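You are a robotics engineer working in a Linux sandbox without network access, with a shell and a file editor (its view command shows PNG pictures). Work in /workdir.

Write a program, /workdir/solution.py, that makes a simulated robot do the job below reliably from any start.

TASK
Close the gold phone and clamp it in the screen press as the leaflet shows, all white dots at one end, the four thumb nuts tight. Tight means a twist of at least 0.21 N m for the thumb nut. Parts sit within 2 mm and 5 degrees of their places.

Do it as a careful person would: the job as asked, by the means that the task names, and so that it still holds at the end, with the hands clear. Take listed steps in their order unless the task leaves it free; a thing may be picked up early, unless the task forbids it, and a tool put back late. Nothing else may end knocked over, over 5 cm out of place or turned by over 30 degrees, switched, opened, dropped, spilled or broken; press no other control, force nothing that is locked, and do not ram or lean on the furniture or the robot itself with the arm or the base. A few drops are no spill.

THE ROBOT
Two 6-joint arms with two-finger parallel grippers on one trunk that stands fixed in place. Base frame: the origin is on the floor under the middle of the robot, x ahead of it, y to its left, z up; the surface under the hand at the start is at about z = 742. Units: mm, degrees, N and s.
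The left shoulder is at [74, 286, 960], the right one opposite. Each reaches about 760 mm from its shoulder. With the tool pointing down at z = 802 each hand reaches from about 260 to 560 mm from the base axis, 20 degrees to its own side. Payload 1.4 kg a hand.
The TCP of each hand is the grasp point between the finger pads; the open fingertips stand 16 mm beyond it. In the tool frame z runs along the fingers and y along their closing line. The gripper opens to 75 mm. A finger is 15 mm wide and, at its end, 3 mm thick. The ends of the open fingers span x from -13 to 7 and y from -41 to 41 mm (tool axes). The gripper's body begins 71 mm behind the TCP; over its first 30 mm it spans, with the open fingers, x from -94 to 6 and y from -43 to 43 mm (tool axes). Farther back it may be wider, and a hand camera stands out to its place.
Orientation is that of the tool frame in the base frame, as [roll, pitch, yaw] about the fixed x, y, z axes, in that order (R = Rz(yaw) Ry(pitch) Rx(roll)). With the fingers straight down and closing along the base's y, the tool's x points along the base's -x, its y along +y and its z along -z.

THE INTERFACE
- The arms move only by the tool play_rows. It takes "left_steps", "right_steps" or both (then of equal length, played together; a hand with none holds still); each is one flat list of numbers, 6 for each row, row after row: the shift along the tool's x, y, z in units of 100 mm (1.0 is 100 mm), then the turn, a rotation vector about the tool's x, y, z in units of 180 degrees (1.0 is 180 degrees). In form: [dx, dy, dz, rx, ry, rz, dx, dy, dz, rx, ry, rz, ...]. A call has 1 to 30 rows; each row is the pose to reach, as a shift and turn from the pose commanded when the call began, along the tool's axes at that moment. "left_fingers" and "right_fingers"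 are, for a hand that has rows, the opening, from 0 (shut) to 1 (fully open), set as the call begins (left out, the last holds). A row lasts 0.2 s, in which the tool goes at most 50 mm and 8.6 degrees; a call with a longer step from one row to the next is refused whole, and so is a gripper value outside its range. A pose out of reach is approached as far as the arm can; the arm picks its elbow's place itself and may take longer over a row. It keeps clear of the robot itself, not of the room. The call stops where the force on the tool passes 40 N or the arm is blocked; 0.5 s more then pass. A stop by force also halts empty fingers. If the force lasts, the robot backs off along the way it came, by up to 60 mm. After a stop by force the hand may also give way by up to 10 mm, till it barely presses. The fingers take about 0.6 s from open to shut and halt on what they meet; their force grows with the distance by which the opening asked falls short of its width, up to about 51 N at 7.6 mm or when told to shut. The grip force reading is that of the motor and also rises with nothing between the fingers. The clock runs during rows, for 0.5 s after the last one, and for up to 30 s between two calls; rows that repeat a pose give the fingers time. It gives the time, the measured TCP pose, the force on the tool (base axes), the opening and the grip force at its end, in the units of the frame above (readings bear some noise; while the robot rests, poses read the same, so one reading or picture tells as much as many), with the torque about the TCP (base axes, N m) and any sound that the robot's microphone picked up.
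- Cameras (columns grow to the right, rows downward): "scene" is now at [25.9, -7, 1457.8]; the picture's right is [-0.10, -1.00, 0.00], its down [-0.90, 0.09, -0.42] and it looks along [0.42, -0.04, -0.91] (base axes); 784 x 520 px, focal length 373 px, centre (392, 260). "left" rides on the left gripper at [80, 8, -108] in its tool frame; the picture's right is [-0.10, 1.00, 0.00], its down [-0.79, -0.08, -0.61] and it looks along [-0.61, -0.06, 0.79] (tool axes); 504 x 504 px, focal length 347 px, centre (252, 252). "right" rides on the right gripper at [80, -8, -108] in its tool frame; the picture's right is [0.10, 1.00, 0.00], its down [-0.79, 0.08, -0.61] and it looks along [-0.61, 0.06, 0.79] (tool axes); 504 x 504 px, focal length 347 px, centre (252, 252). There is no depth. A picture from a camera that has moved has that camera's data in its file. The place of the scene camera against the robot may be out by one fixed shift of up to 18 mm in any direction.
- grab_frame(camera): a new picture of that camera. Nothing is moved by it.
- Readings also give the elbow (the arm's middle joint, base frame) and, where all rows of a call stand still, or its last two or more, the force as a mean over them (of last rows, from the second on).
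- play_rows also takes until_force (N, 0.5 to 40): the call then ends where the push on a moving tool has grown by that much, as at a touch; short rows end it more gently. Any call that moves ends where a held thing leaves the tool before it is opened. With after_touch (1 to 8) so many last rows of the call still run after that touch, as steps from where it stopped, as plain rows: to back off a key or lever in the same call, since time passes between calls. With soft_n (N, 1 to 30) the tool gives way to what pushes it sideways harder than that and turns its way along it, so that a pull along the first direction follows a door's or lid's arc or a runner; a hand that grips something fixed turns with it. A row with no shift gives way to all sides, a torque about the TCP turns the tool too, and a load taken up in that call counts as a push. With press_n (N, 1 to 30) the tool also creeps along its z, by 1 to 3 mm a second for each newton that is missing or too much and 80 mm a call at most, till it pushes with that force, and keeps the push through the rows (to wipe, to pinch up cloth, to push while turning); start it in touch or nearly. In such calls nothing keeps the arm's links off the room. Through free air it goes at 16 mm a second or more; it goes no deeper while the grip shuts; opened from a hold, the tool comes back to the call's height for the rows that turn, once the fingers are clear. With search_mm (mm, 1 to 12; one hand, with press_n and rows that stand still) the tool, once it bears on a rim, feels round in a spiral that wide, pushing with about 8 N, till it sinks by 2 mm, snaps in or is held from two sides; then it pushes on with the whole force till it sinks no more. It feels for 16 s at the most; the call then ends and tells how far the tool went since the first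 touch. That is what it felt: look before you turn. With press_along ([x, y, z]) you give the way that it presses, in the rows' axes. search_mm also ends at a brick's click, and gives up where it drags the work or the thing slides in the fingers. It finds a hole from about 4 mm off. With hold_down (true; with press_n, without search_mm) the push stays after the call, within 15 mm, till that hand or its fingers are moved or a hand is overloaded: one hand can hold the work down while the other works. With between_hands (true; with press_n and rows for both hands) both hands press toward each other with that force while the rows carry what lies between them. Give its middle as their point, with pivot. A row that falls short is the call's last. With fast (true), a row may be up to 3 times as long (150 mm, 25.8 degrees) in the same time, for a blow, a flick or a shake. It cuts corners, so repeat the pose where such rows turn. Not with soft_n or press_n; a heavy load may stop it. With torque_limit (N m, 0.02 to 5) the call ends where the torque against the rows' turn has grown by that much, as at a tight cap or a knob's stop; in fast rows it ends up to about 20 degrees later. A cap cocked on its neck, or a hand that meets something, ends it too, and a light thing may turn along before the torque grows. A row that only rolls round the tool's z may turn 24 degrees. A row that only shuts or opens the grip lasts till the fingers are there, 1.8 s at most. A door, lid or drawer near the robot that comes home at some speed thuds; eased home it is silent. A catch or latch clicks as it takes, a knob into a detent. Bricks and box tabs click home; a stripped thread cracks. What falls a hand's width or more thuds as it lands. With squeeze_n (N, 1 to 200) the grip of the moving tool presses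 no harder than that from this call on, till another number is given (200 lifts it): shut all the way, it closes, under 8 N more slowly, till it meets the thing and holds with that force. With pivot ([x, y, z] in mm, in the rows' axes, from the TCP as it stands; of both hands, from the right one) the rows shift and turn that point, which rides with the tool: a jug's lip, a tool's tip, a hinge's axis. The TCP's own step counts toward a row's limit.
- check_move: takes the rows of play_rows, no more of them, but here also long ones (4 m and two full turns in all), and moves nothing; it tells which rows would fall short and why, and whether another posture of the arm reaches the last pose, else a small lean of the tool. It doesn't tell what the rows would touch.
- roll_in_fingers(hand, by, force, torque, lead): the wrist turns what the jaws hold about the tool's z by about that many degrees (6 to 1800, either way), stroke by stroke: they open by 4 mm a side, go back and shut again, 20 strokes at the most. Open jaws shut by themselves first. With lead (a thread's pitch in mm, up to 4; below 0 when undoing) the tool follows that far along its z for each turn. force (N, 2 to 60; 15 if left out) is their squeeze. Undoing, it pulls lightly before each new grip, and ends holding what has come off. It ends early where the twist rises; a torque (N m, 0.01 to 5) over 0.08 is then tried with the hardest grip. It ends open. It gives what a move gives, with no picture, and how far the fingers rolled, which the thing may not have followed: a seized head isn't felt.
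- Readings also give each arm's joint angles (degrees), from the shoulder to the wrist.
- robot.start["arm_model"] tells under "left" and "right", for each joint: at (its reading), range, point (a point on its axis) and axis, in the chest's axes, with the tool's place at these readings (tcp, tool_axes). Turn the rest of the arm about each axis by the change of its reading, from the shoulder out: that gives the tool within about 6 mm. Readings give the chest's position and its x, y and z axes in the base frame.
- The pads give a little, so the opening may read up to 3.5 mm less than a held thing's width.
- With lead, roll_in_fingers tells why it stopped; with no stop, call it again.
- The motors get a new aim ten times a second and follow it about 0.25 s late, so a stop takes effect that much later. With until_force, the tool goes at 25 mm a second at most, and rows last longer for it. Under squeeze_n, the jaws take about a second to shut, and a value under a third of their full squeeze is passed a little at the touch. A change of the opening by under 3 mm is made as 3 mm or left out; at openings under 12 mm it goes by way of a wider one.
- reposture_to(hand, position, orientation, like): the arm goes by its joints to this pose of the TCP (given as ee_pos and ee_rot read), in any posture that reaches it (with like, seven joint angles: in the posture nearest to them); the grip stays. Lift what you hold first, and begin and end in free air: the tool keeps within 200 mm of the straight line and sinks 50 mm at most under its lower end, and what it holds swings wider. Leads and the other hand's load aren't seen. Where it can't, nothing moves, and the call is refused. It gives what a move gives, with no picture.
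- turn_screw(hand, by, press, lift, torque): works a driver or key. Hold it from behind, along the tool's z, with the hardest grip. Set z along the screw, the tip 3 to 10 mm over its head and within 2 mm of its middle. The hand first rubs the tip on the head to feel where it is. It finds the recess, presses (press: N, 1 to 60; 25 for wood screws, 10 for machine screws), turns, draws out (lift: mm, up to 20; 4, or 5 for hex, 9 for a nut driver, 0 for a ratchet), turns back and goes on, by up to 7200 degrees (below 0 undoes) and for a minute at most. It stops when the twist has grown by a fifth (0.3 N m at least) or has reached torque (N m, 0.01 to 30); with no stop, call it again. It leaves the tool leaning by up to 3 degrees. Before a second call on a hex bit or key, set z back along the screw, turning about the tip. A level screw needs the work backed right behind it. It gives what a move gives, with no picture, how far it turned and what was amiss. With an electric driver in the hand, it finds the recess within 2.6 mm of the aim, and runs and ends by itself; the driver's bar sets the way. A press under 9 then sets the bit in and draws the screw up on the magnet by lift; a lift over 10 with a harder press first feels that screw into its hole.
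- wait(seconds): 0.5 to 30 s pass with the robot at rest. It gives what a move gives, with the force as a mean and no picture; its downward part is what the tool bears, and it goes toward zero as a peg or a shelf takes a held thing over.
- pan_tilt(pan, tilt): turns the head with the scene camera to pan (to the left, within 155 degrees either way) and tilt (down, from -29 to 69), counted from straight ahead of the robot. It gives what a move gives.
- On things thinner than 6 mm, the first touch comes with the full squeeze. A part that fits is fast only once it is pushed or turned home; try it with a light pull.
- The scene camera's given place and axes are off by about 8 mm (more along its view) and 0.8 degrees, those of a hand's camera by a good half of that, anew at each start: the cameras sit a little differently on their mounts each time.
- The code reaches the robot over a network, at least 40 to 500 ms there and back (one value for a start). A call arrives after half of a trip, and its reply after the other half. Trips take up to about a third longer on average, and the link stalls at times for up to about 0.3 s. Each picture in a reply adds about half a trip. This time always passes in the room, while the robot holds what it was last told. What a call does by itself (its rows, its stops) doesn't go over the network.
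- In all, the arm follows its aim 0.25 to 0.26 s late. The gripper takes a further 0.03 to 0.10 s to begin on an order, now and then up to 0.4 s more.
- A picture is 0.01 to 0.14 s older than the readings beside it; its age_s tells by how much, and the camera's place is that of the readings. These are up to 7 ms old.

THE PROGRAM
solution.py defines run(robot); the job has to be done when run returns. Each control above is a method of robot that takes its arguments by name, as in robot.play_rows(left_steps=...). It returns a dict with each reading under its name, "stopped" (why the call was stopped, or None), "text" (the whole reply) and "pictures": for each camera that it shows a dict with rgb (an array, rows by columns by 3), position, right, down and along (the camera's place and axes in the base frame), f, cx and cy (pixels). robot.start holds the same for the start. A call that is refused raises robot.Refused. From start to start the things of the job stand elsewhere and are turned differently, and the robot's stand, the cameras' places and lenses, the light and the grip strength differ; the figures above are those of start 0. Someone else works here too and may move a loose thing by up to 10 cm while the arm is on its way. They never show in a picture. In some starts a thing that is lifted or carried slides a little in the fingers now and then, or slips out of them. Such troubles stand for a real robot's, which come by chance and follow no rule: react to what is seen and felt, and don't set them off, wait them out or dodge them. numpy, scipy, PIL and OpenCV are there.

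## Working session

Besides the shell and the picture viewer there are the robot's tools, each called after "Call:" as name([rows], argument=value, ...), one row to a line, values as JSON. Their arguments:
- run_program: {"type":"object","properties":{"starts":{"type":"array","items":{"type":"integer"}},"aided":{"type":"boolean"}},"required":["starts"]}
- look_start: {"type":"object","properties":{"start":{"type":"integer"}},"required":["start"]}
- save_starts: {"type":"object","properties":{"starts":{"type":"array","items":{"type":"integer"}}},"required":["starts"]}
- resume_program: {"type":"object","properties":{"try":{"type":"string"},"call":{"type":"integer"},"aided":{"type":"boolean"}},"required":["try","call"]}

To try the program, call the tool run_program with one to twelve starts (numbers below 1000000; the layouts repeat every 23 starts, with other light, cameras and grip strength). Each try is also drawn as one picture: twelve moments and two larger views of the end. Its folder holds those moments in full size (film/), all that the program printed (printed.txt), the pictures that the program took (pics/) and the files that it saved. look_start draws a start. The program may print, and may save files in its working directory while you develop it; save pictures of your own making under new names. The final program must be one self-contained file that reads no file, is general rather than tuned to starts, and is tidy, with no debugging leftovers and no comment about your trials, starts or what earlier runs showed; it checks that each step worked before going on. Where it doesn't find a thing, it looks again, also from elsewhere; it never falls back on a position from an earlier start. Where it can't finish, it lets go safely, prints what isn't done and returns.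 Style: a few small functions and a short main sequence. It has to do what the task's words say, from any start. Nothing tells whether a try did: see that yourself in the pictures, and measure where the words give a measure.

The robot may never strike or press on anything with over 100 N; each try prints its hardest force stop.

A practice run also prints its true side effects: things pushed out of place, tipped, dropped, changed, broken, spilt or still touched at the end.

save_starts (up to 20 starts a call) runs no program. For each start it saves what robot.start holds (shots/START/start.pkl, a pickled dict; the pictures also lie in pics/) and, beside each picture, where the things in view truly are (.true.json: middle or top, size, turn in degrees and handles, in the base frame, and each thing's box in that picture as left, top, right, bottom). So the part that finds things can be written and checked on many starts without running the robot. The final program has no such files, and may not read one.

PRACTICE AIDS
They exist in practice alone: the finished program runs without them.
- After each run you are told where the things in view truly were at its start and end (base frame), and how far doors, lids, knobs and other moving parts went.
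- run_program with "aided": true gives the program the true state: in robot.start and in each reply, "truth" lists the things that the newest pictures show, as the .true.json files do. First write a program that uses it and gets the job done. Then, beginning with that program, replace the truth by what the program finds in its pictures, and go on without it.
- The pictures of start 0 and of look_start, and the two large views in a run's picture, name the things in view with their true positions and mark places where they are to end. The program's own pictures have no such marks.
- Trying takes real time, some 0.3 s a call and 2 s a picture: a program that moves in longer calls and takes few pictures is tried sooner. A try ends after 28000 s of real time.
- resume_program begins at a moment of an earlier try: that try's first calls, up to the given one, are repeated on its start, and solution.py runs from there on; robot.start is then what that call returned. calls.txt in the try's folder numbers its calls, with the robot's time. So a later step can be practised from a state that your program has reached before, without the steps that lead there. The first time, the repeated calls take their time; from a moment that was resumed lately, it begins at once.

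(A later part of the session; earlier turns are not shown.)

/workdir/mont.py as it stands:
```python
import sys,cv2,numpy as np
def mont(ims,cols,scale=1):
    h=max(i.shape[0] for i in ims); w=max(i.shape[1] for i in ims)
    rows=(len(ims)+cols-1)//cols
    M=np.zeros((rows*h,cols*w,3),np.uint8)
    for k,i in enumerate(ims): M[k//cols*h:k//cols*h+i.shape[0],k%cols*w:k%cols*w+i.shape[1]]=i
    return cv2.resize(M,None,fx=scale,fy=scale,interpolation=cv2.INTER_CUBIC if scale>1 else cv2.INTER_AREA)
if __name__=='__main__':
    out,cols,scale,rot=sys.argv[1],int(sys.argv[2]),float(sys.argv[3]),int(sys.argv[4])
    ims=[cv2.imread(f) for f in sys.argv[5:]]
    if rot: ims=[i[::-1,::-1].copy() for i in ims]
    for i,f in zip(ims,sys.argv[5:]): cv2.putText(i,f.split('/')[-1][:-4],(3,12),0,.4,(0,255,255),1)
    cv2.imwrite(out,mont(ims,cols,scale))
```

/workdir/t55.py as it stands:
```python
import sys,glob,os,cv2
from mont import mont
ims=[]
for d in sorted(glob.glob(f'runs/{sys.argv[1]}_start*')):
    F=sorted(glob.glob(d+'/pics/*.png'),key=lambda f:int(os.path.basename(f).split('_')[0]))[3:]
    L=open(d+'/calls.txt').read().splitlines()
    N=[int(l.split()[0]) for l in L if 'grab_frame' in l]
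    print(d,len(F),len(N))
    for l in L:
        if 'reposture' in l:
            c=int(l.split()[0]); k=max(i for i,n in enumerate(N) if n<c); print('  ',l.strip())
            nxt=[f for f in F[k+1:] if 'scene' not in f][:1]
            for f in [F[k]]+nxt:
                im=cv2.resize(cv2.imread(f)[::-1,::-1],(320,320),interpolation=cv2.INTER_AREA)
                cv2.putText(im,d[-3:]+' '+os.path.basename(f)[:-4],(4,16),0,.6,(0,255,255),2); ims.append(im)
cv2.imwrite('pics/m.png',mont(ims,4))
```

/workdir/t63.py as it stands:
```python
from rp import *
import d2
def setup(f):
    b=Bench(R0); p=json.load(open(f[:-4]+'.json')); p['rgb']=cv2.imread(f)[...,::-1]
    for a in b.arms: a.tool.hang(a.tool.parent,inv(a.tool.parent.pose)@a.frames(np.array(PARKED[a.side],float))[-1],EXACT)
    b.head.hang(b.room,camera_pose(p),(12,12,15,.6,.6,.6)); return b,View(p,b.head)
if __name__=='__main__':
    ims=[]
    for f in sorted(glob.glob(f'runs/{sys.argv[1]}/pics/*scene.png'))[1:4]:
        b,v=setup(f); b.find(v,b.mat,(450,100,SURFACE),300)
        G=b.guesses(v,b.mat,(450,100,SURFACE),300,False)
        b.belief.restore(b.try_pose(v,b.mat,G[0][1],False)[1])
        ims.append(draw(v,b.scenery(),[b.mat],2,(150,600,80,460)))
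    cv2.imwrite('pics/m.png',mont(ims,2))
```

Call:
run_program(starts=[162,163,164,165,166,167,168,169,170,171,172,173])

```text
start 162: the program ran to its end; ended at 1738 s after 968 calls; force stops 0; side effects: none; picture: runs/062_start162/film.png
truly, at the start (base frame, mm): screen press base middle [533.0, 276.0, 770.0], turned -10.0 degrees; pressing pad middle [270.0, 258.0, 744.0], turned -46.0 degrees; open gold phone middle [654.0, 180.0, 745.0], turned 45.0 degrees; small logic board middle [415.0, 37.0, 744.0], turned -52.0 degrees; narrow silver battery middle [476.0, 98.0, 744.0], turned 18.0 degrees; small phone screen middle [718.0, 117.0, 751.0], turned 45.0 degrees; pressing pad middle [388.0, 175.0, 744.0], turned -51.0 degrees; press plate middle [403.0, 410.0, 756.0], turned 45.0 degrees; thumb nut middle [527.0, 46.0, 749.0], turned 100.0 degrees; thumb nut middle [634.0, 54.0, 749.0], turned -8.0 degrees; thumb nut middle [574.0, -47.0, 749.0], turned -21.0 degrees; thumb nut middle [283.0, 338.0, 749.0], turned -47.0 degrees; shield can middle [194.0, 392.0, 744.0], turned -45.0 degrees; tablet main board middle [223.0, 470.0, 751.0], turned -45.0 degrees; tablet battery middle [325.0, 516.0, 745.0], turned -45.0 degrees; tablet battery middle [269.0, 573.0, 745.0], turned -45.0 degrees
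truly, at the end (base frame, mm): screen press base middle [533.0, 276.0, 770.0], turned -11.0 degrees; press plate middle [533.0, 276.0, 791.0], turned -11.0 degrees; thumb nut middle [612.0, 307.0, 790.0], turned 81.0 degrees; thumb nut middle [596.0, 219.0, 790.0], turned -7.0 degrees; thumb nut middle [471.0, 333.0, 790.0], turned -13.0 degrees; thumb nut middle [454.0, 245.0, 790.0], turned -101.0 degrees; shield can middle [194.0, 392.0, 744.0], turned -45.0 degrees; tablet main board middle [223.0, 470.0, 751.0], turned -45.0 degrees; tablet battery middle [325.0, 516.0, 745.0], turned -45.0 degrees; tablet battery middle [269.0, 573.0, 745.0], turned -45.0 degrees; small camera middle [-7.0, 516.0, 745.0], turned -45.0 degrees; open tablet middle [127.0, 679.0, 755.0], turned -45.0 degrees

start 163: the program ran to its end; ended at 1245 s after 836 calls; force stops 0; side effects: none; picture: runs/062_start163/film.png
truly, at the start (base frame, mm): screen press base middle [473.0, 276.0, 770.0], turned -150.0 degrees; pressing pad middle [280.0, 301.0, 744.0], turned -131.0 degrees; open gold phone middle [610.0, 226.0, 745.0], turned 49.0 degrees; small logic board middle [524.0, 20.0, 744.0], turned -107.0 degrees; narrow silver battery middle [501.0, 158.0, 744.0], turned 39.0 degrees; small phone screen middle [682.0, 152.0, 751.0], turned 45.0 degrees; pressing pad middle [349.0, 122.0, 744.0], turned -75.0 degrees; press plate middle [368.0, 446.0, 756.0], turned 47.0 degrees; thumb nut middle [576.0, 123.0, 749.0], turned 157.0 degrees; thumb nut middle [516.0, 97.0, 749.0], turned 51.0 degrees; thumb nut middle [592.0, -22.0, 747.0], turned -100.0 degrees; thumb nut middle [240.0, 351.0, 749.0], turned -51.0 degrees; tablet main board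 middle [187.0, 506.0, 751.0], turned -45.0 degrees; tablet battery middle [290.0, 552.0, 745.0], turned -45.0 degrees; press leaflet middle [658.0, 491.0, 873.0], turned -40.0 degrees
truly, at the end (base frame, mm): screen press base middle [473.0, 276.0, 770.0], turned -150.0 degrees; pressing pad middle [473.0, 277.0, 760.0], turned 30.0 degrees; press plate middle [473.0, 276.0, 791.0], turned -151.0 degrees; thumb nut middle [513.0, 351.0, 790.0], turned 170.0 degrees; thumb nut middle [433.0, 202.0, 790.0], turned 37.0 degrees; thumb nut middle [558.0, 273.0, 790.0], turned -88.0 degrees; thumb nut middle [388.0, 280.0, 790.0], turned 111.0 degrees; tablet main board middle [187.0, 506.0, 751.0], turned -45.0 degrees; tablet battery middle [290.0, 552.0, 745.0], turned -45.0 degrees; tablet battery middle [233.0, 608.0, 745.0], turned -45.0 degrees; small camera middle [-42.0, 552.0, 745.0], turned -45.0 degrees; open tablet middle [92.0, 714.0, 755.0], turned -45.0 degrees

start 164: the program ran to its end; ended at 1607 s after 1027 calls; force stops 0; side effects: none; picture: runs/062_start164/film.png
truly, at the start (base frame, mm): screen press base middle [559.0, 240.0, 770.0], turned -44.0 degrees; pressing pad middle [269.0, 190.0, 744.0], turned -49.0 degrees; open gold phone middle [643.0, 99.0, 745.0], turned 43.0 degrees; small logic board middle [539.0, 36.0, 744.0], turned 117.0 degrees; narrow silver battery middle [568.0, -88.0, 744.0], turned -140.0 degrees; small phone screen middle [712.0, 46.0, 751.0], turned 43.0 degrees; pressing pad middle [402.0, 106.0, 744.0], turned 36.0 degrees; press plate middle [367.0, 298.0, 756.0], turned 47.0 degrees; thumb nut middle [451.0, 36.0, 749.0], turned -142.0 degrees; thumb nut middle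 [500.0, -64.0, 749.0], turned -179.0 degrees; thumb nut middle [623.0, -31.0, 749.0], turned -152.0 degrees; thumb nut middle [447.0, 216.0, 749.0], turned -28.0 degrees; shield can middle [194.0, 322.0, 744.0], turned -45.0 degrees; tablet main board middle [223.0, 400.0, 751.0], turned -45.0 degrees; tablet battery middle [325.0, 445.0, 745.0], turned -45.0 degrees; tablet battery middle [269.0, 502.0, 745.0], turned -45.0 degrees
truly, at the end (base frame, mm): screen press base middle [559.0, 240.0, 770.0], turned -45.0 degrees; press plate middle [559.0, 239.0, 791.0], turned 135.0 degrees; thumb nut middle [641.0, 221.0, 790.0], turned -144.0 degrees; thumb nut middle [476.0, 258.0, 790.0], turned 179.0 degrees; thumb nut middle [578.0, 157.0, 790.0], turned -149.0 degrees; thumb nut middle [539.0, 322.0, 790.0], turned -29.0 degrees; tablet main board middle [223.0, 400.0, 751.0], turned -45.0 degrees; shield can middle [194.0, 322.0, 744.0], turned -45.0 degrees; tablet battery middle [269.0, 502.0, 745.0], turned -45.0 degrees; tablet battery middle [325.0, 445.0, 745.0], turned -45.0 degrees; open tablet middle [127.0, 608.0, 755.0], turned -45.0 degrees; tablet speaker middle [4.0, 527.0, 745.0], turned -45.0 degrees; tablet leaflet middle [289.0, 770.0, 873.0], turned -45.0 degrees

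start 165: the program ran to its end; ended at 1957 s after 1205 calls; force stops 0; side effects: none; picture: runs/062_start165/film.png
truly, at the start (base frame, mm): screen press base middle [509.0, 54.0, 770.0], turned -2.0 degrees; pressing pad middle [269.0, 62.0, 744.0], turned -44.0 degrees; open gold phone middle [646.0, -40.0, 745.0], turned 39.0 degrees; small logic board middle [467.0, -130.0, 744.0], turned 67.0 degrees; narrow silver battery middle [573.0, -198.0, 744.0], turned 126.0 degrees; small phone screen middle [702.0, -102.0, 751.0], turned 42.0 degrees; pressing pad middle [371.0, -45.0, 744.0], turned 138.0 degrees; press plate middle [403.0, 198.0, 756.0], turned 45.0 degrees; thumb nut middle [574.0, -121.0, 749.0], turned 131.0 degrees; thumb nut middle [550.0, -266.0, 749.0], turned -62.0 degrees; thumb nut middle [661.0, -197.0, 749.0], turned -31.0 degrees; thumb nut middle [333.0, 86.0, 749.0], turned 134.0 degrees; shield can middle [194.0, 180.0, 744.0], turned -45.0 degrees; tablet main board middle [223.0, 258.0, 751.0], turned -45.0 degrees; tablet battery middle [325.0, 304.0, 745.0], turned -45.0 degrees; tablet battery middle [269.0, 361.0, 745.0], turned -45.0 degrees
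truly, at the end (base frame, mm): screen press base middle [509.0, 54.0, 770.0], turned -2.0 degrees; press plate middle [508.0, 55.0, 791.0], turned -2.0 degrees; thumb nut middle [436.0, 11.0, 790.0], turned 123.0 degrees; thumb nut middle [438.0, 101.0, 790.0], turned -55.0 degrees; thumb nut middle [580.0, 7.0, 790.0], turned 5.0 degrees; thumb nut middle [582.0, 97.0, 790.0], turned 100.0 degrees; open tablet middle [127.0, 467.0, 755.0], turned -45.0 degrees; tablet battery middle [269.0, 361.0, 745.0], turned -45.0 degrees; tablet main board middle [223.0, 258.0, 751.0], turned -45.0 degrees; tablet battery middle [325.0, 304.0, 745.0], turned -45.0 degrees; tablet leaflet middle [289.0, 628.0, 873.0], turned -45.0 degrees; shield can middle [194.0, 180.0, 744.0], turned -45.0 degrees

start 166: the program ran to its end; ended at 1754 s after 1029 calls; force stops 0; side effects: none; picture: runs/062_start166/film.png
truly, at the start (base frame, mm): screen press base middle [494.0, 186.0, 770.0], turned 136.0 degrees; pressing pad middle [247.0, 148.0, 744.0], turned -42.0 degrees; open gold phone middle [621.0, 77.0, 745.0], turned 38.0 degrees; small logic board middle [697.0, -43.0, 744.0], turned -95.0 degrees; narrow silver battery middle [398.0, -40.0, 744.0], turned 44.0 degrees; small phone screen middle [682.0, 11.0, 751.0], turned 45.0 degrees; pressing pad middle [389.0, 75.0, 744.0], turned -68.0 degrees; press plate middle [368.0, 304.0, 756.0], turned 45.0 degrees; thumb nut middle [484.0, -24.0, 749.0], turned 63.0 degrees; thumb nut middle [575.0, -59.0, 749.0], turned 115.0 degrees; thumb nut middle [451.0, -71.0, 749.0], turned 94.0 degrees; thumb nut middle [271.0, 231.0, 749.0], turned -165.0 degrees; tablet battery middle [290.0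, 410.0, 745.0], turned -45.0 degrees; tablet main board middle [187.0, 364.0, 751.0], turned -45.0 degrees; tablet battery middle [233.0, 467.0, 745.0], turned -45.0 degrees; press leaflet middle [691.0, 331.0, 873.0], turned -44.0 degrees
truly, at the end (base frame, mm): screen press base middle [494.0, 186.0, 770.0], turned 136.0 degrees; pressing pad middle [494.0, 186.0, 760.0], turned -44.0 degrees; press plate middle [494.0, 187.0, 791.0], turned 136.0 degrees; thumb nut middle [577.0, 168.0, 790.0], turned 73.0 degrees; thumb nut middle [514.0, 104.0, 790.0], turned 115.0 degrees; thumb nut middle [411.0, 204.0, 790.0], turned 94.0 degrees; thumb nut middle [474.0, 269.0, 790.0], turned -160.0 degrees; tablet main board middle [187.0, 364.0, 751.0], turned -45.0 degrees; tablet battery middle [233.0, 467.0, 745.0], turned -45.0 degrees; tablet battery middle [290.0, 410.0, 745.0], turned -45.0 degrees; open tablet middle [92.0, 573.0, 755.0], turned -45.0 degrees; tablet leaflet middle [254.0, 734.0, 873.0], turned -45.0 degrees

start 167: the program ran to its end; ended at 1669 s after 1090 calls; force stops 0; side effects: none; picture: runs/062_start167/film.png
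truly, at the start (base frame, mm): screen press base middle [450.0, 239.0, 770.0], turned 56.0 degrees; pressing pad middle [230.0, 230.0, 744.0], turned -45.0 degrees; open gold phone middle [617.0, 145.0, 745.0], turned 39.0 degrees; small logic board middle [691.0, 13.0, 743.0], turned -119.0 degrees; narrow silver battery middle [518.0, 101.0, 744.0], turned -52.0 degrees; small phone screen middle [674.0, 86.0, 751.0], turned 43.0 degrees; pressing pad middle [339.0, 120.0, 744.0], turned -45.0 degrees; press plate middle [368.0, 375.0, 756.0], turned 45.0 degrees; thumb nut middle [450.0, 74.0, 749.0], turned 98.0 degrees; thumb nut middle [537.0, 5.0, 749.0], turned 69.0 degrees; thumb nut middle [504.0, -41.0, 749.0], turned -158.0 degrees; thumb nut middle [258.0, 299.0, 749.0], turned -87.0 degrees; tablet main board middle [187.0, 435.0, 751.0], turned -45.0 degrees; tablet battery middle [290.0, 481.0, 745.0], turned -45.0 degrees; tablet battery middle [233.0, 537.0, 745.0], turned -45.0 degrees; press leaflet middle [687.0, 376.0, 873.0], turned -44.0 degrees
truly, at the end (base frame, mm): screen press base middle [449.0, 239.0, 770.0], turned 56.0 degrees; pressing pad middle [450.0, 239.0, 760.0], turned 56.0 degrees; press plate middle [449.0, 240.0, 791.0], turned 56.0 degrees; thumb nut middle [452.0, 324.0, 790.0], turned 107.0 degrees; thumb nut middle [447.0, 154.0, 790.0], turned 59.0 degrees; thumb nut middle [372.0, 204.0, 790.0], turned -180.0 degrees; thumb nut middle [527.0, 274.0, 790.0], turned 157.0 degrees; tablet main board middle [187.0, 435.0, 751.0], turned -45.0 degrees; tablet battery middle [290.0, 481.0, 745.0], turned -45.0 degrees; tablet battery middle [233.0, 537.0, 745.0], turned -45.0 degrees; open tablet middle [92.0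, 643.0, 755.0], turned -45.0 degrees; tablet speaker middle [-32.0, 562.0, 745.0], turned -45.0 degrees; tablet leaflet middle [254.0, 805.0, 873.0], turned -45.0 degrees

start 168: the program ran to its end; ended at 1707 s after 1024 calls; force stops 0; side effects: none; picture: runs/062_start168/film.png
truly, at the start (base frame, mm): screen press base middle [425.0, 54.0, 770.0], turned -45.0 degrees; pressing pad middle [230.0, 88.0, 744.0], turned -45.0 degrees; open gold phone middle [624.0, 2.0, 745.0], turned 46.0 degrees; small logic board middle [510.0, -215.0, 744.0], turned -72.0 degrees; narrow silver battery middle [483.0, -124.0, 744.0], turned 11.0 degrees; small phone screen middle [678.0, -51.0, 751.0], turned 44.0 degrees; pressing pad middle [390.0, -86.0, 744.0], turned 150.0 degrees; press plate middle [365.0, 229.0, 756.0], turned 43.0 degrees; thumb nut middle [455.0, -170.0, 749.0], turned -93.0 degrees; thumb nut middle [533.0, -62.0, 749.0], turned 110.0 degrees; thumb nut middle [636.0, -181.0, 747.0], turned 84.0 degrees; thumb nut middle [271.0, 150.0, 749.0], turned -117.0 degrees; tablet main board middle [187.0, 293.0, 751.0], turned -45.0 degrees; tablet battery middle [290.0, 339.0, 745.0], turned -45.0 degrees; tablet battery middle [233.0, 396.0, 745.0], turned -45.0 degrees; press leaflet middle [686.0, 259.0, 873.0], turned -44.0 degrees
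truly, at the end (base frame, mm): screen press base middle [425.0, 55.0, 770.0], turned -45.0 degrees; press plate middle [425.0, 55.0, 791.0], turned -46.0 degrees; thumb nut middle [508.0, 35.0, 790.0], turned -98.0 degrees; thumb nut middle [407.0, 137.0, 790.0], turned 87.0 degrees; thumb nut middle [444.0, -28.0, 790.0], turned 127.0 degrees; thumb nut middle [343.0, 74.0, 790.0], turned -105.0 degrees; tablet battery middle [233.0, 396.0, 745.0], turned -45.0 degrees; tablet main board middle [187.0, 293.0, 751.0], turned -45.0 degrees; tablet battery middle [290.0, 339.0, 745.0], turned -45.0 degrees; open tablet middle [92.0, 502.0, 755.0], turned -45.0 degrees; tablet leaflet middle [254.0, 664.0, 873.0], turned -45.0 degrees

start 169: the program ran to its end; ended at 1262 s after 776 calls; force stops 0; side effects: none; picture: runs/062_start169/film.png
truly, at the start (base frame, mm): screen press base middle [428.0, 255.0, 770.0], turned -56.0 degrees; pressing pad middle [357.0, 147.0, 744.0], turned -48.0 degrees; open gold phone middle [544.0, 153.0, 745.0], turned 38.0 degrees; small logic board middle [457.0, -118.0, 744.0], turned 22.0 degrees; narrow silver battery middle [350.0, 9.0, 744.0], turned 62.0 degrees; small phone screen middle [609.0, 92.0, 751.0], turned 45.0 degrees; pressing pad middle [269.0, 120.0, 744.0], turned -45.0 degrees; press plate middle [295.0, 384.0, 756.0], turned 46.0 degrees; thumb nut middle [466.0, 69.0, 749.0], turned -64.0 degrees; thumb nut middle [415.0, -29.0, 749.0], turned -167.0 degrees; thumb nut middle [467.0, 0.0, 749.0], turned -146.0 degrees; thumb nut middle [212.0, 239.0, 749.0], turned 91.0 degrees; tablet battery middle [219.0, 481.0, 745.0], turned -45.0 degrees; press leaflet middle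 [671.0, 364.0, 873.0], turned -45.0 degrees
truly, at the end (base frame, mm): screen press base middle [428.0, 255.0, 770.0], turned -56.0 degrees; press plate middle [427.0, 255.0, 791.0], turned 124.0 degrees; thumb nut middle [505.0, 221.0, 790.0], turned 110.0 degrees; thumb nut middle [351.0, 290.0, 790.0], turned 39.0 degrees; thumb nut middle [425.0, 340.0, 790.0], turned 44.0 degrees; thumb nut middle [431.0, 171.0, 790.0], turned -59.0 degrees; tablet battery middle [219.0, 481.0, 745.0], turned -45.0 degrees; tablet battery middle [163.0, 537.0, 745.0], turned -45.0 degrees; antenna block middle [-60.0, 520.0, 745.0], turned -45.0 degrees; open tablet middle [21.0, 643.0, 755.0], turned -45.0 degrees; tablet speaker middle [-103.0, 562.0, 745.0], turned -45.0 degrees; tablet leaflet middle [183.0, 805.0, 873.0], turned -45.0 degrees

start 170: the program ran to its end; ended at 2397 s after 771 calls; force stops 0; side effects: none; picture: runs/062_start170/film.png
truly, at the start (base frame, mm): screen press base middle [542.0, 121.0, 770.0], turned 32.0 degrees; pressing pad middle [265.0, 124.0, 744.0], turned -45.0 degrees; open gold phone middle [654.0, 39.0, 745.0], turned 45.0 degrees; small logic board middle [455.0, 26.0, 744.0], turned 175.0 degrees; narrow silver battery middle [464.0, -58.0, 744.0], turned -23.0 degrees; small phone screen middle [718.0, -25.0, 751.0], turned 45.0 degrees; pressing pad middle [375.0, 14.0, 744.0], turned -45.0 degrees; press plate middle [420.0, 253.0, 756.0], turned 42.0 degrees; thumb nut middle [492.0, -20.0, 749.0], turned -69.0 degrees; thumb nut middle [528.0, -108.0, 749.0], turned -5.0 degrees; thumb nut middle [583.0, -40.0, 749.0], turned -135.0 degrees; thumb nut middle [370.0, 119.0, 749.0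], turned -55.0 degrees; shield can middle [194.0, 251.0, 744.0], turned -45.0 degrees; tablet main board middle [223.0, 329.0, 751.0], turned -45.0 degrees; tablet battery middle [325.0, 375.0, 745.0], turned -45.0 degrees; tablet battery middle [269.0, 431.0, 745.0], turned -45.0 degrees
truly, at the end (base frame, mm): screen press base middle [542.0, 121.0, 770.0], turned 32.0 degrees; pressing pad middle [265.0, 124.0, 744.0], turned -45.0 degrees; open gold phone middle [543.0, 121.0, 766.0], turned 32.0 degrees; small logic board middle [511.0, 99.0, 766.0], turned 32.0 degrees; narrow silver battery middle [560.0, 132.0, 766.0], turned 32.0 degrees; small phone screen middle [472.0, 78.0, 764.0], turned 34.0 degrees; pressing pad middle [543.0, 121.0, 760.0], turned 32.0 degrees; press plate middle [420.0, 253.0, 756.0], turned 42.0 degrees; thumb nut middle [492.0, -20.0, 749.0], turned -69.0 degrees; thumb nut middle [528.0, -108.0, 749.0], turned -5.0 degrees; thumb nut middle [583.0, -40.0, 749.0], turned -135.0 degrees; thumb nut middle [370.0, 119.0, 749.0], turned -55.0 degrees; tablet main board middle [223.0, 329.0, 751.0], turned -45.0 degrees; tablet battery middle [269.0, 431.0, 745.0], turned -45.0 degrees; tablet battery middle [325.0, 375.0, 745.0], turned -45.0 degrees; shield can middle [194.0, 251.0, 744.0], turned -45.0 degrees
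Stopped: not found: screen. Not done: screen, second pad, plate, a nut, a nut, a nut, a nut, running the nuts down, tightening the nuts

start 171: the program ran to its end; ended at 2173 s after 1215 calls; force stops 0; side effects: none; picture: runs/062_start171/film.png
truly, at the start (base frame, mm): screen press base middle [507.0, 141.0, 770.0], turned 59.0 degrees; pressing pad middle [236.0, 171.0, 744.0], turned -43.0 degrees; open gold phone middle [619.0, 74.0, 745.0], turned 45.0 degrees; small logic board middle [518.0, -152.0, 744.0], turned 46.0 degrees; narrow silver battery middle [473.0, -95.0, 744.0], turned -140.0 degrees; small phone screen middle [674.0, 15.0, 751.0], turned 47.0 degrees; pressing pad middle [348.0, 63.0, 744.0], turned -55.0 degrees; press plate middle [424.0, 315.0, 756.0], turned -46.0 degrees; thumb nut middle [422.0, -20.0, 749.0], turned -28.0 degrees; thumb nut middle [563.0, -6.0, 749.0], turned 127.0 degrees; thumb nut middle [548.0, -102.0, 749.0], turned 105.0 degrees; thumb nut middle [347.0, 183.0, 749.0], turned 68.0 degrees; tablet main board middle [187.0, 364.0, 751.0], turned -45.0 degrees; tablet battery middle [290.0, 410.0, 745.0], turned -45.0 degrees; tablet battery middle [233.0, 467.0, 745.0], turned -45.0 degrees; press leaflet middle [697.0, 308.0, 873.0], turned -48.0 degrees
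truly, at the end (base frame, mm): screen press base middle [507.0, 142.0, 770.0], turned 59.0 degrees; press plate middle [507.0, 141.0, 791.0], turned -122.0 degrees; thumb nut middle [508.0, 57.0, 790.0], turned -108.0 degrees; thumb nut middle [431.0, 104.0, 790.0], turned 118.0 degrees; thumb nut middle [583.0, 180.0, 790.0], turned 120.0 degrees; thumb nut middle [506.0, 226.0, 790.0], turned 44.0 degrees; tablet main board middle [187.0, 364.0, 751.0], turned -45.0 degrees; tablet battery middle [233.0, 467.0, 745.0], turned -45.0 degrees; tablet battery middle [290.0, 410.0, 745.0], turned -45.0 degrees; open tablet middle [92.0, 573.0, 755.0], turned -45.0 degrees; tablet leaflet middle [254.0, 734.0, 873.0], turned -45.0 degrees

start 172: the program ran to its end; ended at 1358 s after 891 calls; force stops 0; side effects: none; picture: runs/062_start172/film.png
truly, at the start (base frame, mm): screen press base middle [494.0, 177.0, 770.0], turned -46.0 degrees; pressing pad middle [229.0, 161.0, 744.0], turned -41.0 degrees; open gold phone middle [619.0, 70.0, 745.0], turned 49.0 degrees; small logic board middle [537.0, -143.0, 744.0], turned 17.0 degrees; narrow silver battery middle [444.0, -35.0, 744.0], turned -38.0 degrees; small phone screen middle [674.0, 11.0, 751.0], turned 44.0 degrees; pressing pad middle [352.0, 44.0, 744.0], turned -115.0 degrees; press plate middle [368.0, 307.0, 756.0], turned 45.0 degrees; thumb nut middle [530.0, -2.0, 749.0], turned 47.0 degrees; thumb nut middle [496.0, -99.0, 749.0], turned -145.0 degrees; thumb nut middle [599.0, -62.0, 749.0], turned 158.0 degrees; thumb nut middle [309.0, 186.0, 749.0], turned -26.0 degrees; tablet main board middle [187.0, 364.0, 751.0], turned -45.0 degrees; tablet battery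 middle [290.0, 410.0, 745.0], turned -45.0 degrees; tablet battery middle [233.0, 467.0, 745.0], turned -45.0 degrees
truly, at the end (base frame, mm): screen press base middle [494.0, 177.0, 770.0], turned -46.0 degrees; press plate middle [493.0, 177.0, 791.0], turned 134.0 degrees; thumb nut middle [576.0, 157.0, 790.0], turned 44.0 degrees; thumb nut middle [476.0, 260.0, 790.0], turned -132.0 degrees; thumb nut middle [512.0, 94.0, 790.0], turned 135.0 degrees; thumb nut middle [411.0, 198.0, 790.0], turned -26.0 degrees; tablet main board middle [187.0, 364.0, 751.0], turned -45.0 degrees; tablet battery middle [233.0, 467.0, 745.0], turned -45.0 degrees; tablet battery middle [290.0, 410.0, 745.0], turned -45.0 degrees; open tablet middle [92.0, 573.0, 755.0], turned -45.0 degrees; tablet leaflet middle [254.0, 734.0, 873.0], turned -45.0 degrees

start 173: the program ran to its end; ended at 2087 s after 1169 calls; force stops 0; side effects: none; picture: runs/062_start173/film.png
truly, at the start (base frame, mm): screen press base middle [508.0, 122.0, 770.0], turned -50.0 degrees; pressing pad middle [257.0, 107.0, 744.0], turned -34.0 degrees; open gold phone middle [610.0, 22.0, 745.0], turned 46.0 degrees; small logic board middle [433.0, -5.0, 744.0], turned -133.0 degrees; narrow silver battery middle [447.0, -93.0, 744.0], turned -127.0 degrees; small phone screen middle [676.0, -59.0, 751.0], turned 49.0 degrees; pressing pad middle [341.0, -19.0, 744.0], turned -43.0 degrees; press plate middle [366.0, 219.0, 756.0], turned 43.0 degrees; thumb nut middle [487.0, -144.0, 749.0], turned -11.0 degrees; thumb nut middle [581.0, -139.0, 749.0], turned 44.0 degrees; thumb nut middle [629.0, -190.0, 747.0], turned 60.0 degrees; thumb nut middle [403.0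, 36.0, 749.0], turned -137.0 degrees; tablet main board middle [187.0, 293.0, 751.0], turned -45.0 degrees; tablet battery middle [290.0, 339.0, 745.0], turned -45.0 degrees; tablet battery middle [233.0, 396.0, 745.0], turned -45.0 degrees; press leaflet middle [629.0, 319.0, 873.0], turned -45.0 degrees
truly, at the end (base frame, mm): screen press base middle [508.0, 122.0, 770.0], turned -50.0 degrees; press plate middle [508.0, 122.0, 791.0], turned -50.0 degrees; thumb nut middle [427.0, 148.0, 790.0], turned 14.0 degrees; thumb nut middle [496.0, 206.0, 790.0], turned 123.0 degrees; thumb nut middle [519.0, 38.0, 790.0], turned 82.0 degrees; thumb nut middle [588.0, 95.0, 790.0], turned -146.0 degrees; tablet battery middle [233.0, 396.0, 745.0], turned -45.0 degrees; tablet main board middle [187.0, 293.0, 751.0], turned -45.0 degrees; open tablet middle [92.0, 502.0, 755.0], turned -45.0 degrees; tablet battery middle [290.0, 339.0, 745.0], turned -45.0 degrees; tablet leaflet middle [254.0, 664.0, 873.0], turned -45.0 degrees
```

```bash
cd /workdir && python3 t55.py 062; python3 t69.py 1,-4,-3,-2 8 240 062 && cp pics/m.png pics/layers062.png; ls runs/062_start170 runs/062_start170/pics | head -20; ls runs/062_start170/pics | wc -l
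```

```text
runs/062_start162 136 136
runs/062_start163 135 135
runs/062_start164 149 149
   153 246.2 s reposture_to
runs/062_start165 145 145
runs/062_start166 157 157
runs/062_start167 176 176
   278 450.3 s reposture_to
runs/062_start168 159 159
   184 300.9 s reposture_to
   256 423.2 s reposture_to
runs/062_start169 129 129
runs/062_start170 239 239
   110 172.7 s reposture_to
   131 207.5 s reposture_to
   249 383.0 s reposture_to
runs/062_start171 180 180
   315 590.1 s reposture_to
runs/062_start172 139 139
runs/062_start173 149 149
runs/062_start170:
calls.txt
film
film.png
pics
printed.txt
solution.py

runs/062_start170/pics:
000_left.json
000_left.png
000_right.json
000_right.png
000_scene.json
000_scene.png
006_scene.json
006_scene.png
010_right.json
010_right.png
014_right.json
484
```

View /workdir/runs/062_start170/film.png

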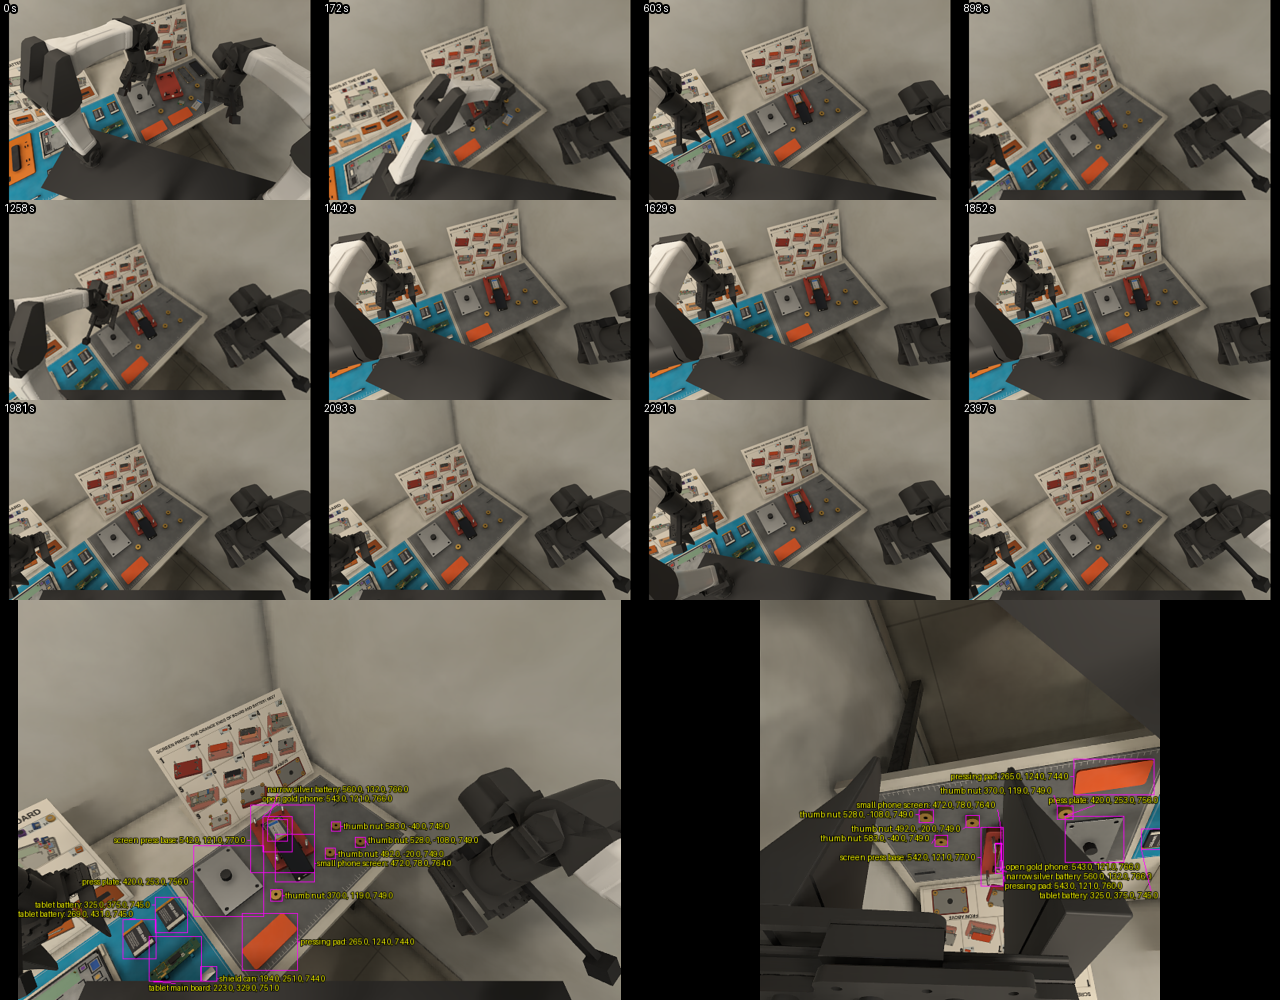

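View /workdir/pics/layers062.png

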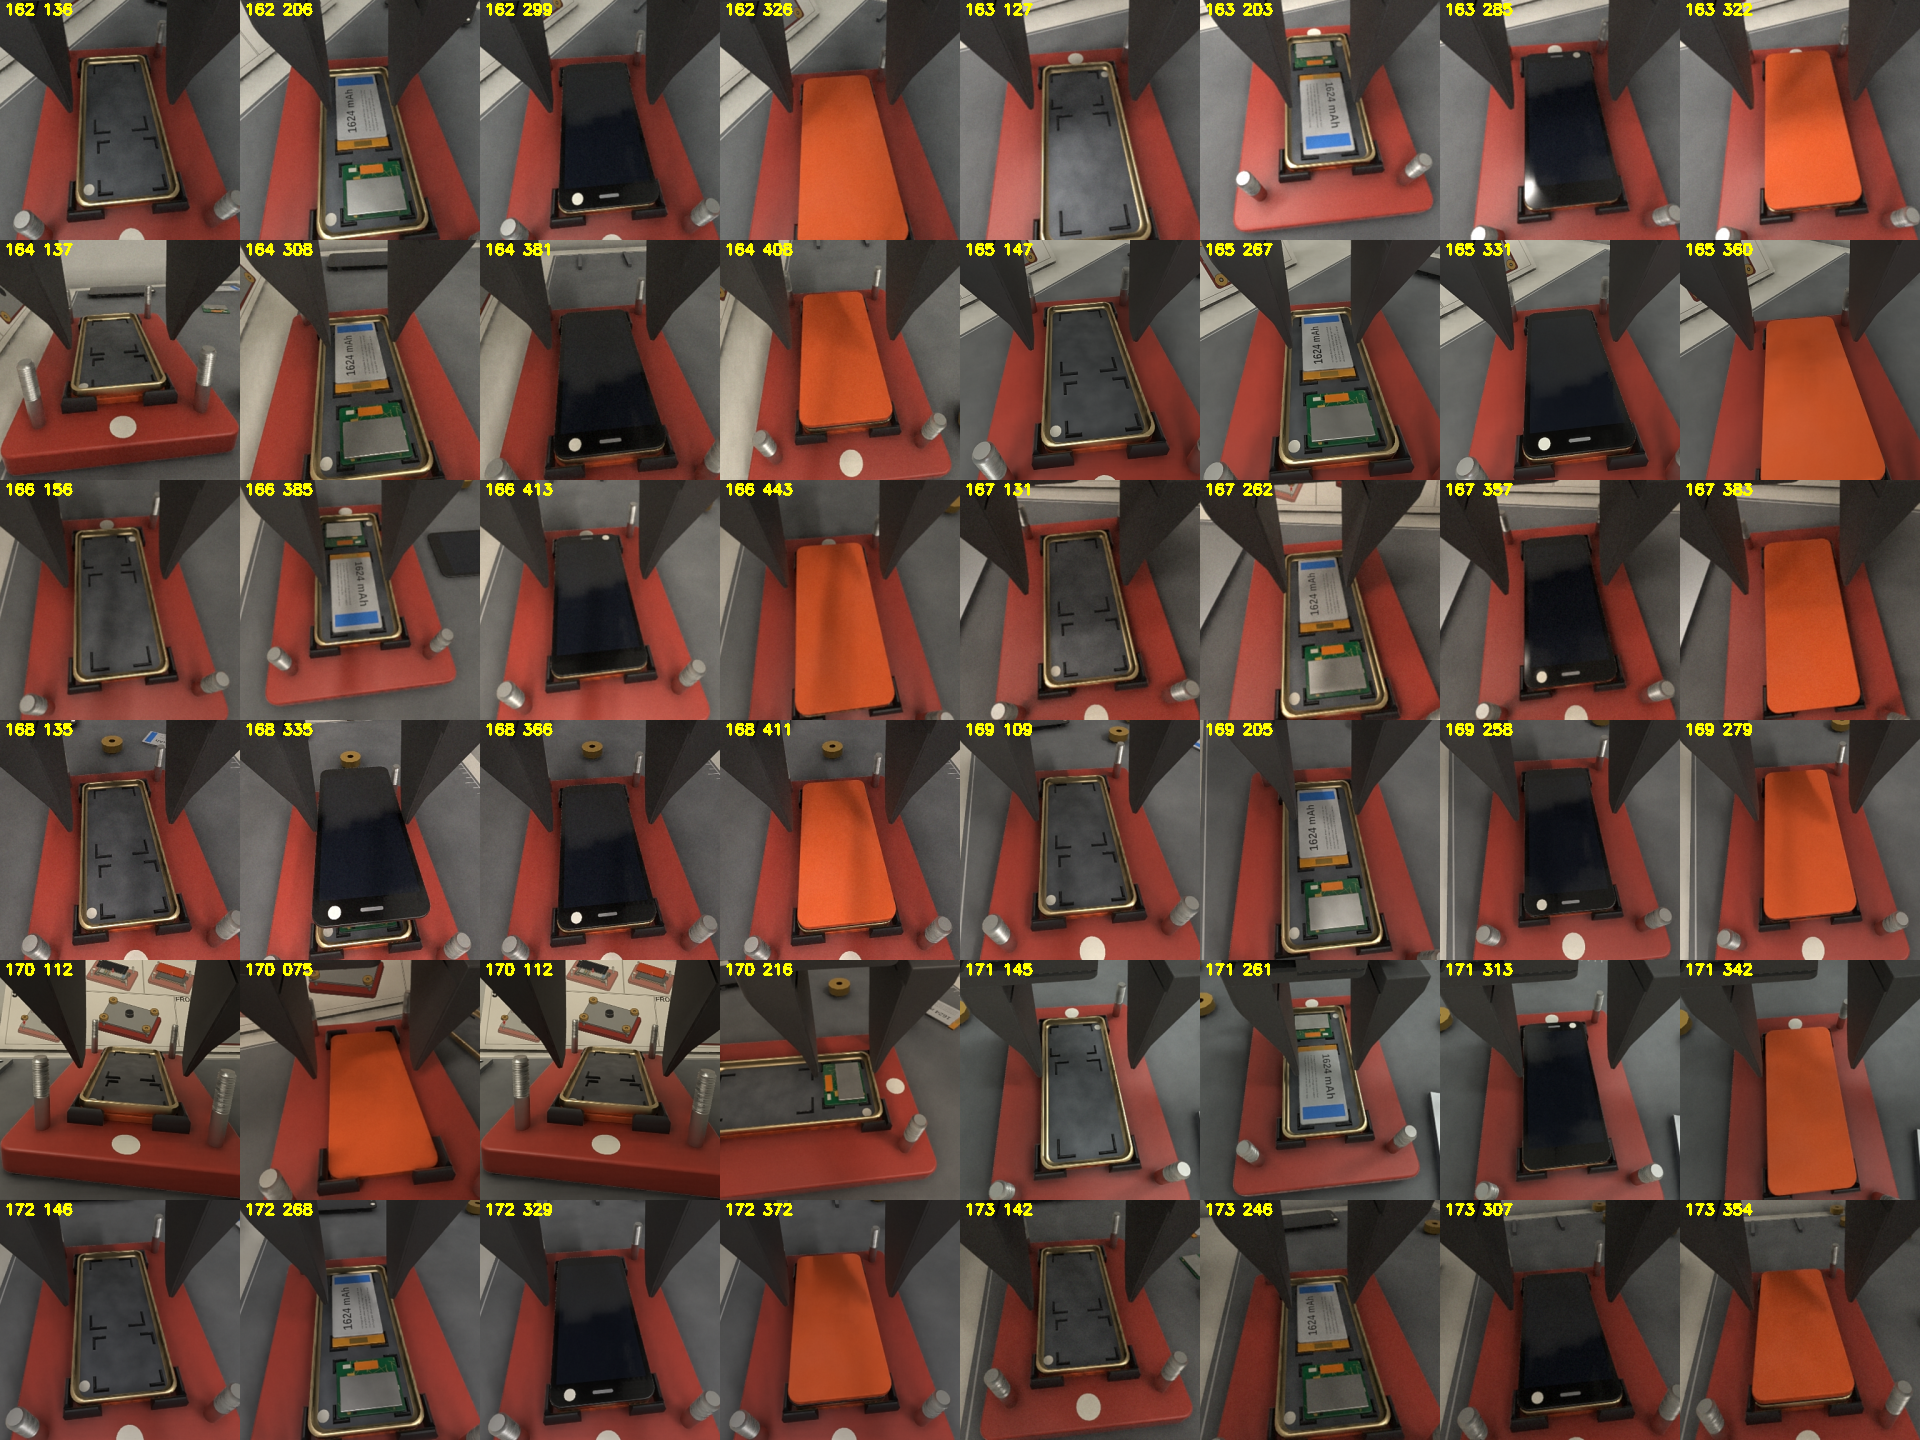

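```bash
cd /workdir && sed -n 225,300p runs/062_start170/calls.txt | cut -c1-110; cat t73.py; cat pv.py
```

```text
225 341.8 s play_rows
226 346.7 s play_rows
227 346.7 s grab_frame
228 349.1 s play_rows
229 350.3 s play_rows
230 350.4 s grab_frame
231 352.4 s play_rows
232 353.6 s play_rows
233 357.1 s play_rows
234 358.2 s play_rows
235 362.3 s play_rows
236 362.4 s grab_frame
237 365.2 s play_rows
238 365.3 s grab_frame
239 367.6 s play_rows
240 368.7 s play_rows
241 370.7 s play_rows
242 370.8 s grab_frame
243 372.4 s play_rows
244 376.6 s play_rows
245 377.7 s wait
246 379.4 s play_rows
247 380.6 s play_rows
248 382.2 s wait
249 383.0 s reposture_to
250 387.4 s play_rows
251 388.4 s pan_tilt
252 389.5 s wait
253 389.6 s grab_frame
254 402.8 s pan_tilt
255 403.9 s wait
256 404.0 s grab_frame
257 416.8 s pan_tilt
258 417.9 s wait
259 417.9 s grab_frame
260 434.1 s play_rows
261 434.1 s grab_frame
262 442.6 s play_rows
263 445.8 s play_rows
264 445.8 s grab_frame
265 452.9 s play_rows
266 453.0 s grab_frame
267 459.7 s play_rows
268 459.9 s grab_frame
269 467.3 s play_rows
270 471.3 s play_rows
271 471.4 s grab_frame
272 477.0 s play_rows
273 477.1 s grab_frame
274 483.2 s play_rows
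275 483.3 s grab_frame
276 488.4 s wait
277 490.2 s play_rows
278 491.4 s play_rows
279 494.4 s play_rows
280 495.6 s pan_tilt
281 496.6 s wait
282 496.7 s grab_frame
283 508.7 s pan_tilt
284 509.7 s wait
285 509.8 s grab_frame
286 521.9 s pan_tilt
287 523.0 s wait
288 523.0 s grab_frame
289 539.6 s play_rows
290 539.7 s grab_frame
291 547.9 s play_rows
292 551.1 s play_rows
293 551.2 s grab_frame
294 558.2 s play_rows
295 558.3 s grab_frame
296 564.9 s play_rows
297 565.0 s grab_frame
298 572.4 s play_rows
299 576.4 s play_rows
300 576.4 s grab_frame
from t63 import *
def load(f):
    p=json.load(open(f[:-4]+'.json')); p['rgb']=cv2.imread(f)[...,::-1]; return p
def head(b,f):
    p=load(f); b.head.hang(b.room,camera_pose(p),(12,12,15,.6,.6,.6)); return View(p,b.head)
def quiet(): d2.dev_log=d2.dev_find=d2.dev_view=lambda *a:0
def prep(run):
    b,v=setup(f'runs/{run}/pics/006_scene.png'); d2.views=lambda *a:[v]; survey(b,[b.mat,*b.parts]); return b
if __name__=='__main__':
    log,find=d2.dev_log,d2.dev_find; quiet()
    R='058_start148'; b=prep(R); b.parts[2].hang(b.base,shift(z=16.5),EXACT)
    b.lay(b.phone,b.base.pose@shift(0,-40,24)); ims=[]
    s0=b.belief.save()
    for n in (127,130,133):
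        b.belief.restore(s0)
        v=head(b,f'runs/{R}/pics/{n}_scene.png'); b.track(v,NEAR); d2.dev_log=lambda *a: 0 if 'evidence' in a[0] else log(*a); d2.dev_find=lambda b,p,bel,m,l: find(b,p,bel,m,l) if m>.35 else 0
        print(n,b.base.pose[:3,3],[(round(float(l),2),P[:3,3],round(heading(P))) for l,P in b.guesses(v,b.phone,b.mat.pose[:3,3],370,True,[(b.phone.shape.propped(a),.1) for a in (-55.,55.)])])
        b.find(v,b.phone,b.mat.pose[:3,3],370,True); quiet()
        c=v.project(b.base.pose[:3,3])[0]
        ims.append(draw(v,b.scenery(),[b.phone],4,(c[0]-80,c[0]+60,c[1]-60,c[1]+80)))
    cv2.imwrite('pics/m.png',mont(ims,3))
"""pv.py run cols scale first last (indices in the sorted list of pictures; negative from the end)"""
import sys,glob,cv2,os
from mont import mont
run,cols,scale,a,b=sys.argv[1],int(sys.argv[2]),float(sys.argv[3]),int(sys.argv[4]),int(sys.argv[5])
F=sorted(glob.glob(f'runs/{run}/pics/*.png'),key=lambda f:int(os.path.basename(f).split('_')[0])); ims=[]
for f in F[a:b or None]:
    im=cv2.imread(f); s=scale*504/im.shape[1]; im=cv2.resize(im,None,fx=s,fy=s,interpolation=cv2.INTER_AREA)
    cv2.putText(im,os.path.basename(f)[:-4],(4,16),0,.6,(0,255,255),2); ims.append(im)
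cv2.imwrite('pics/m.png',mont(ims,cols))
```

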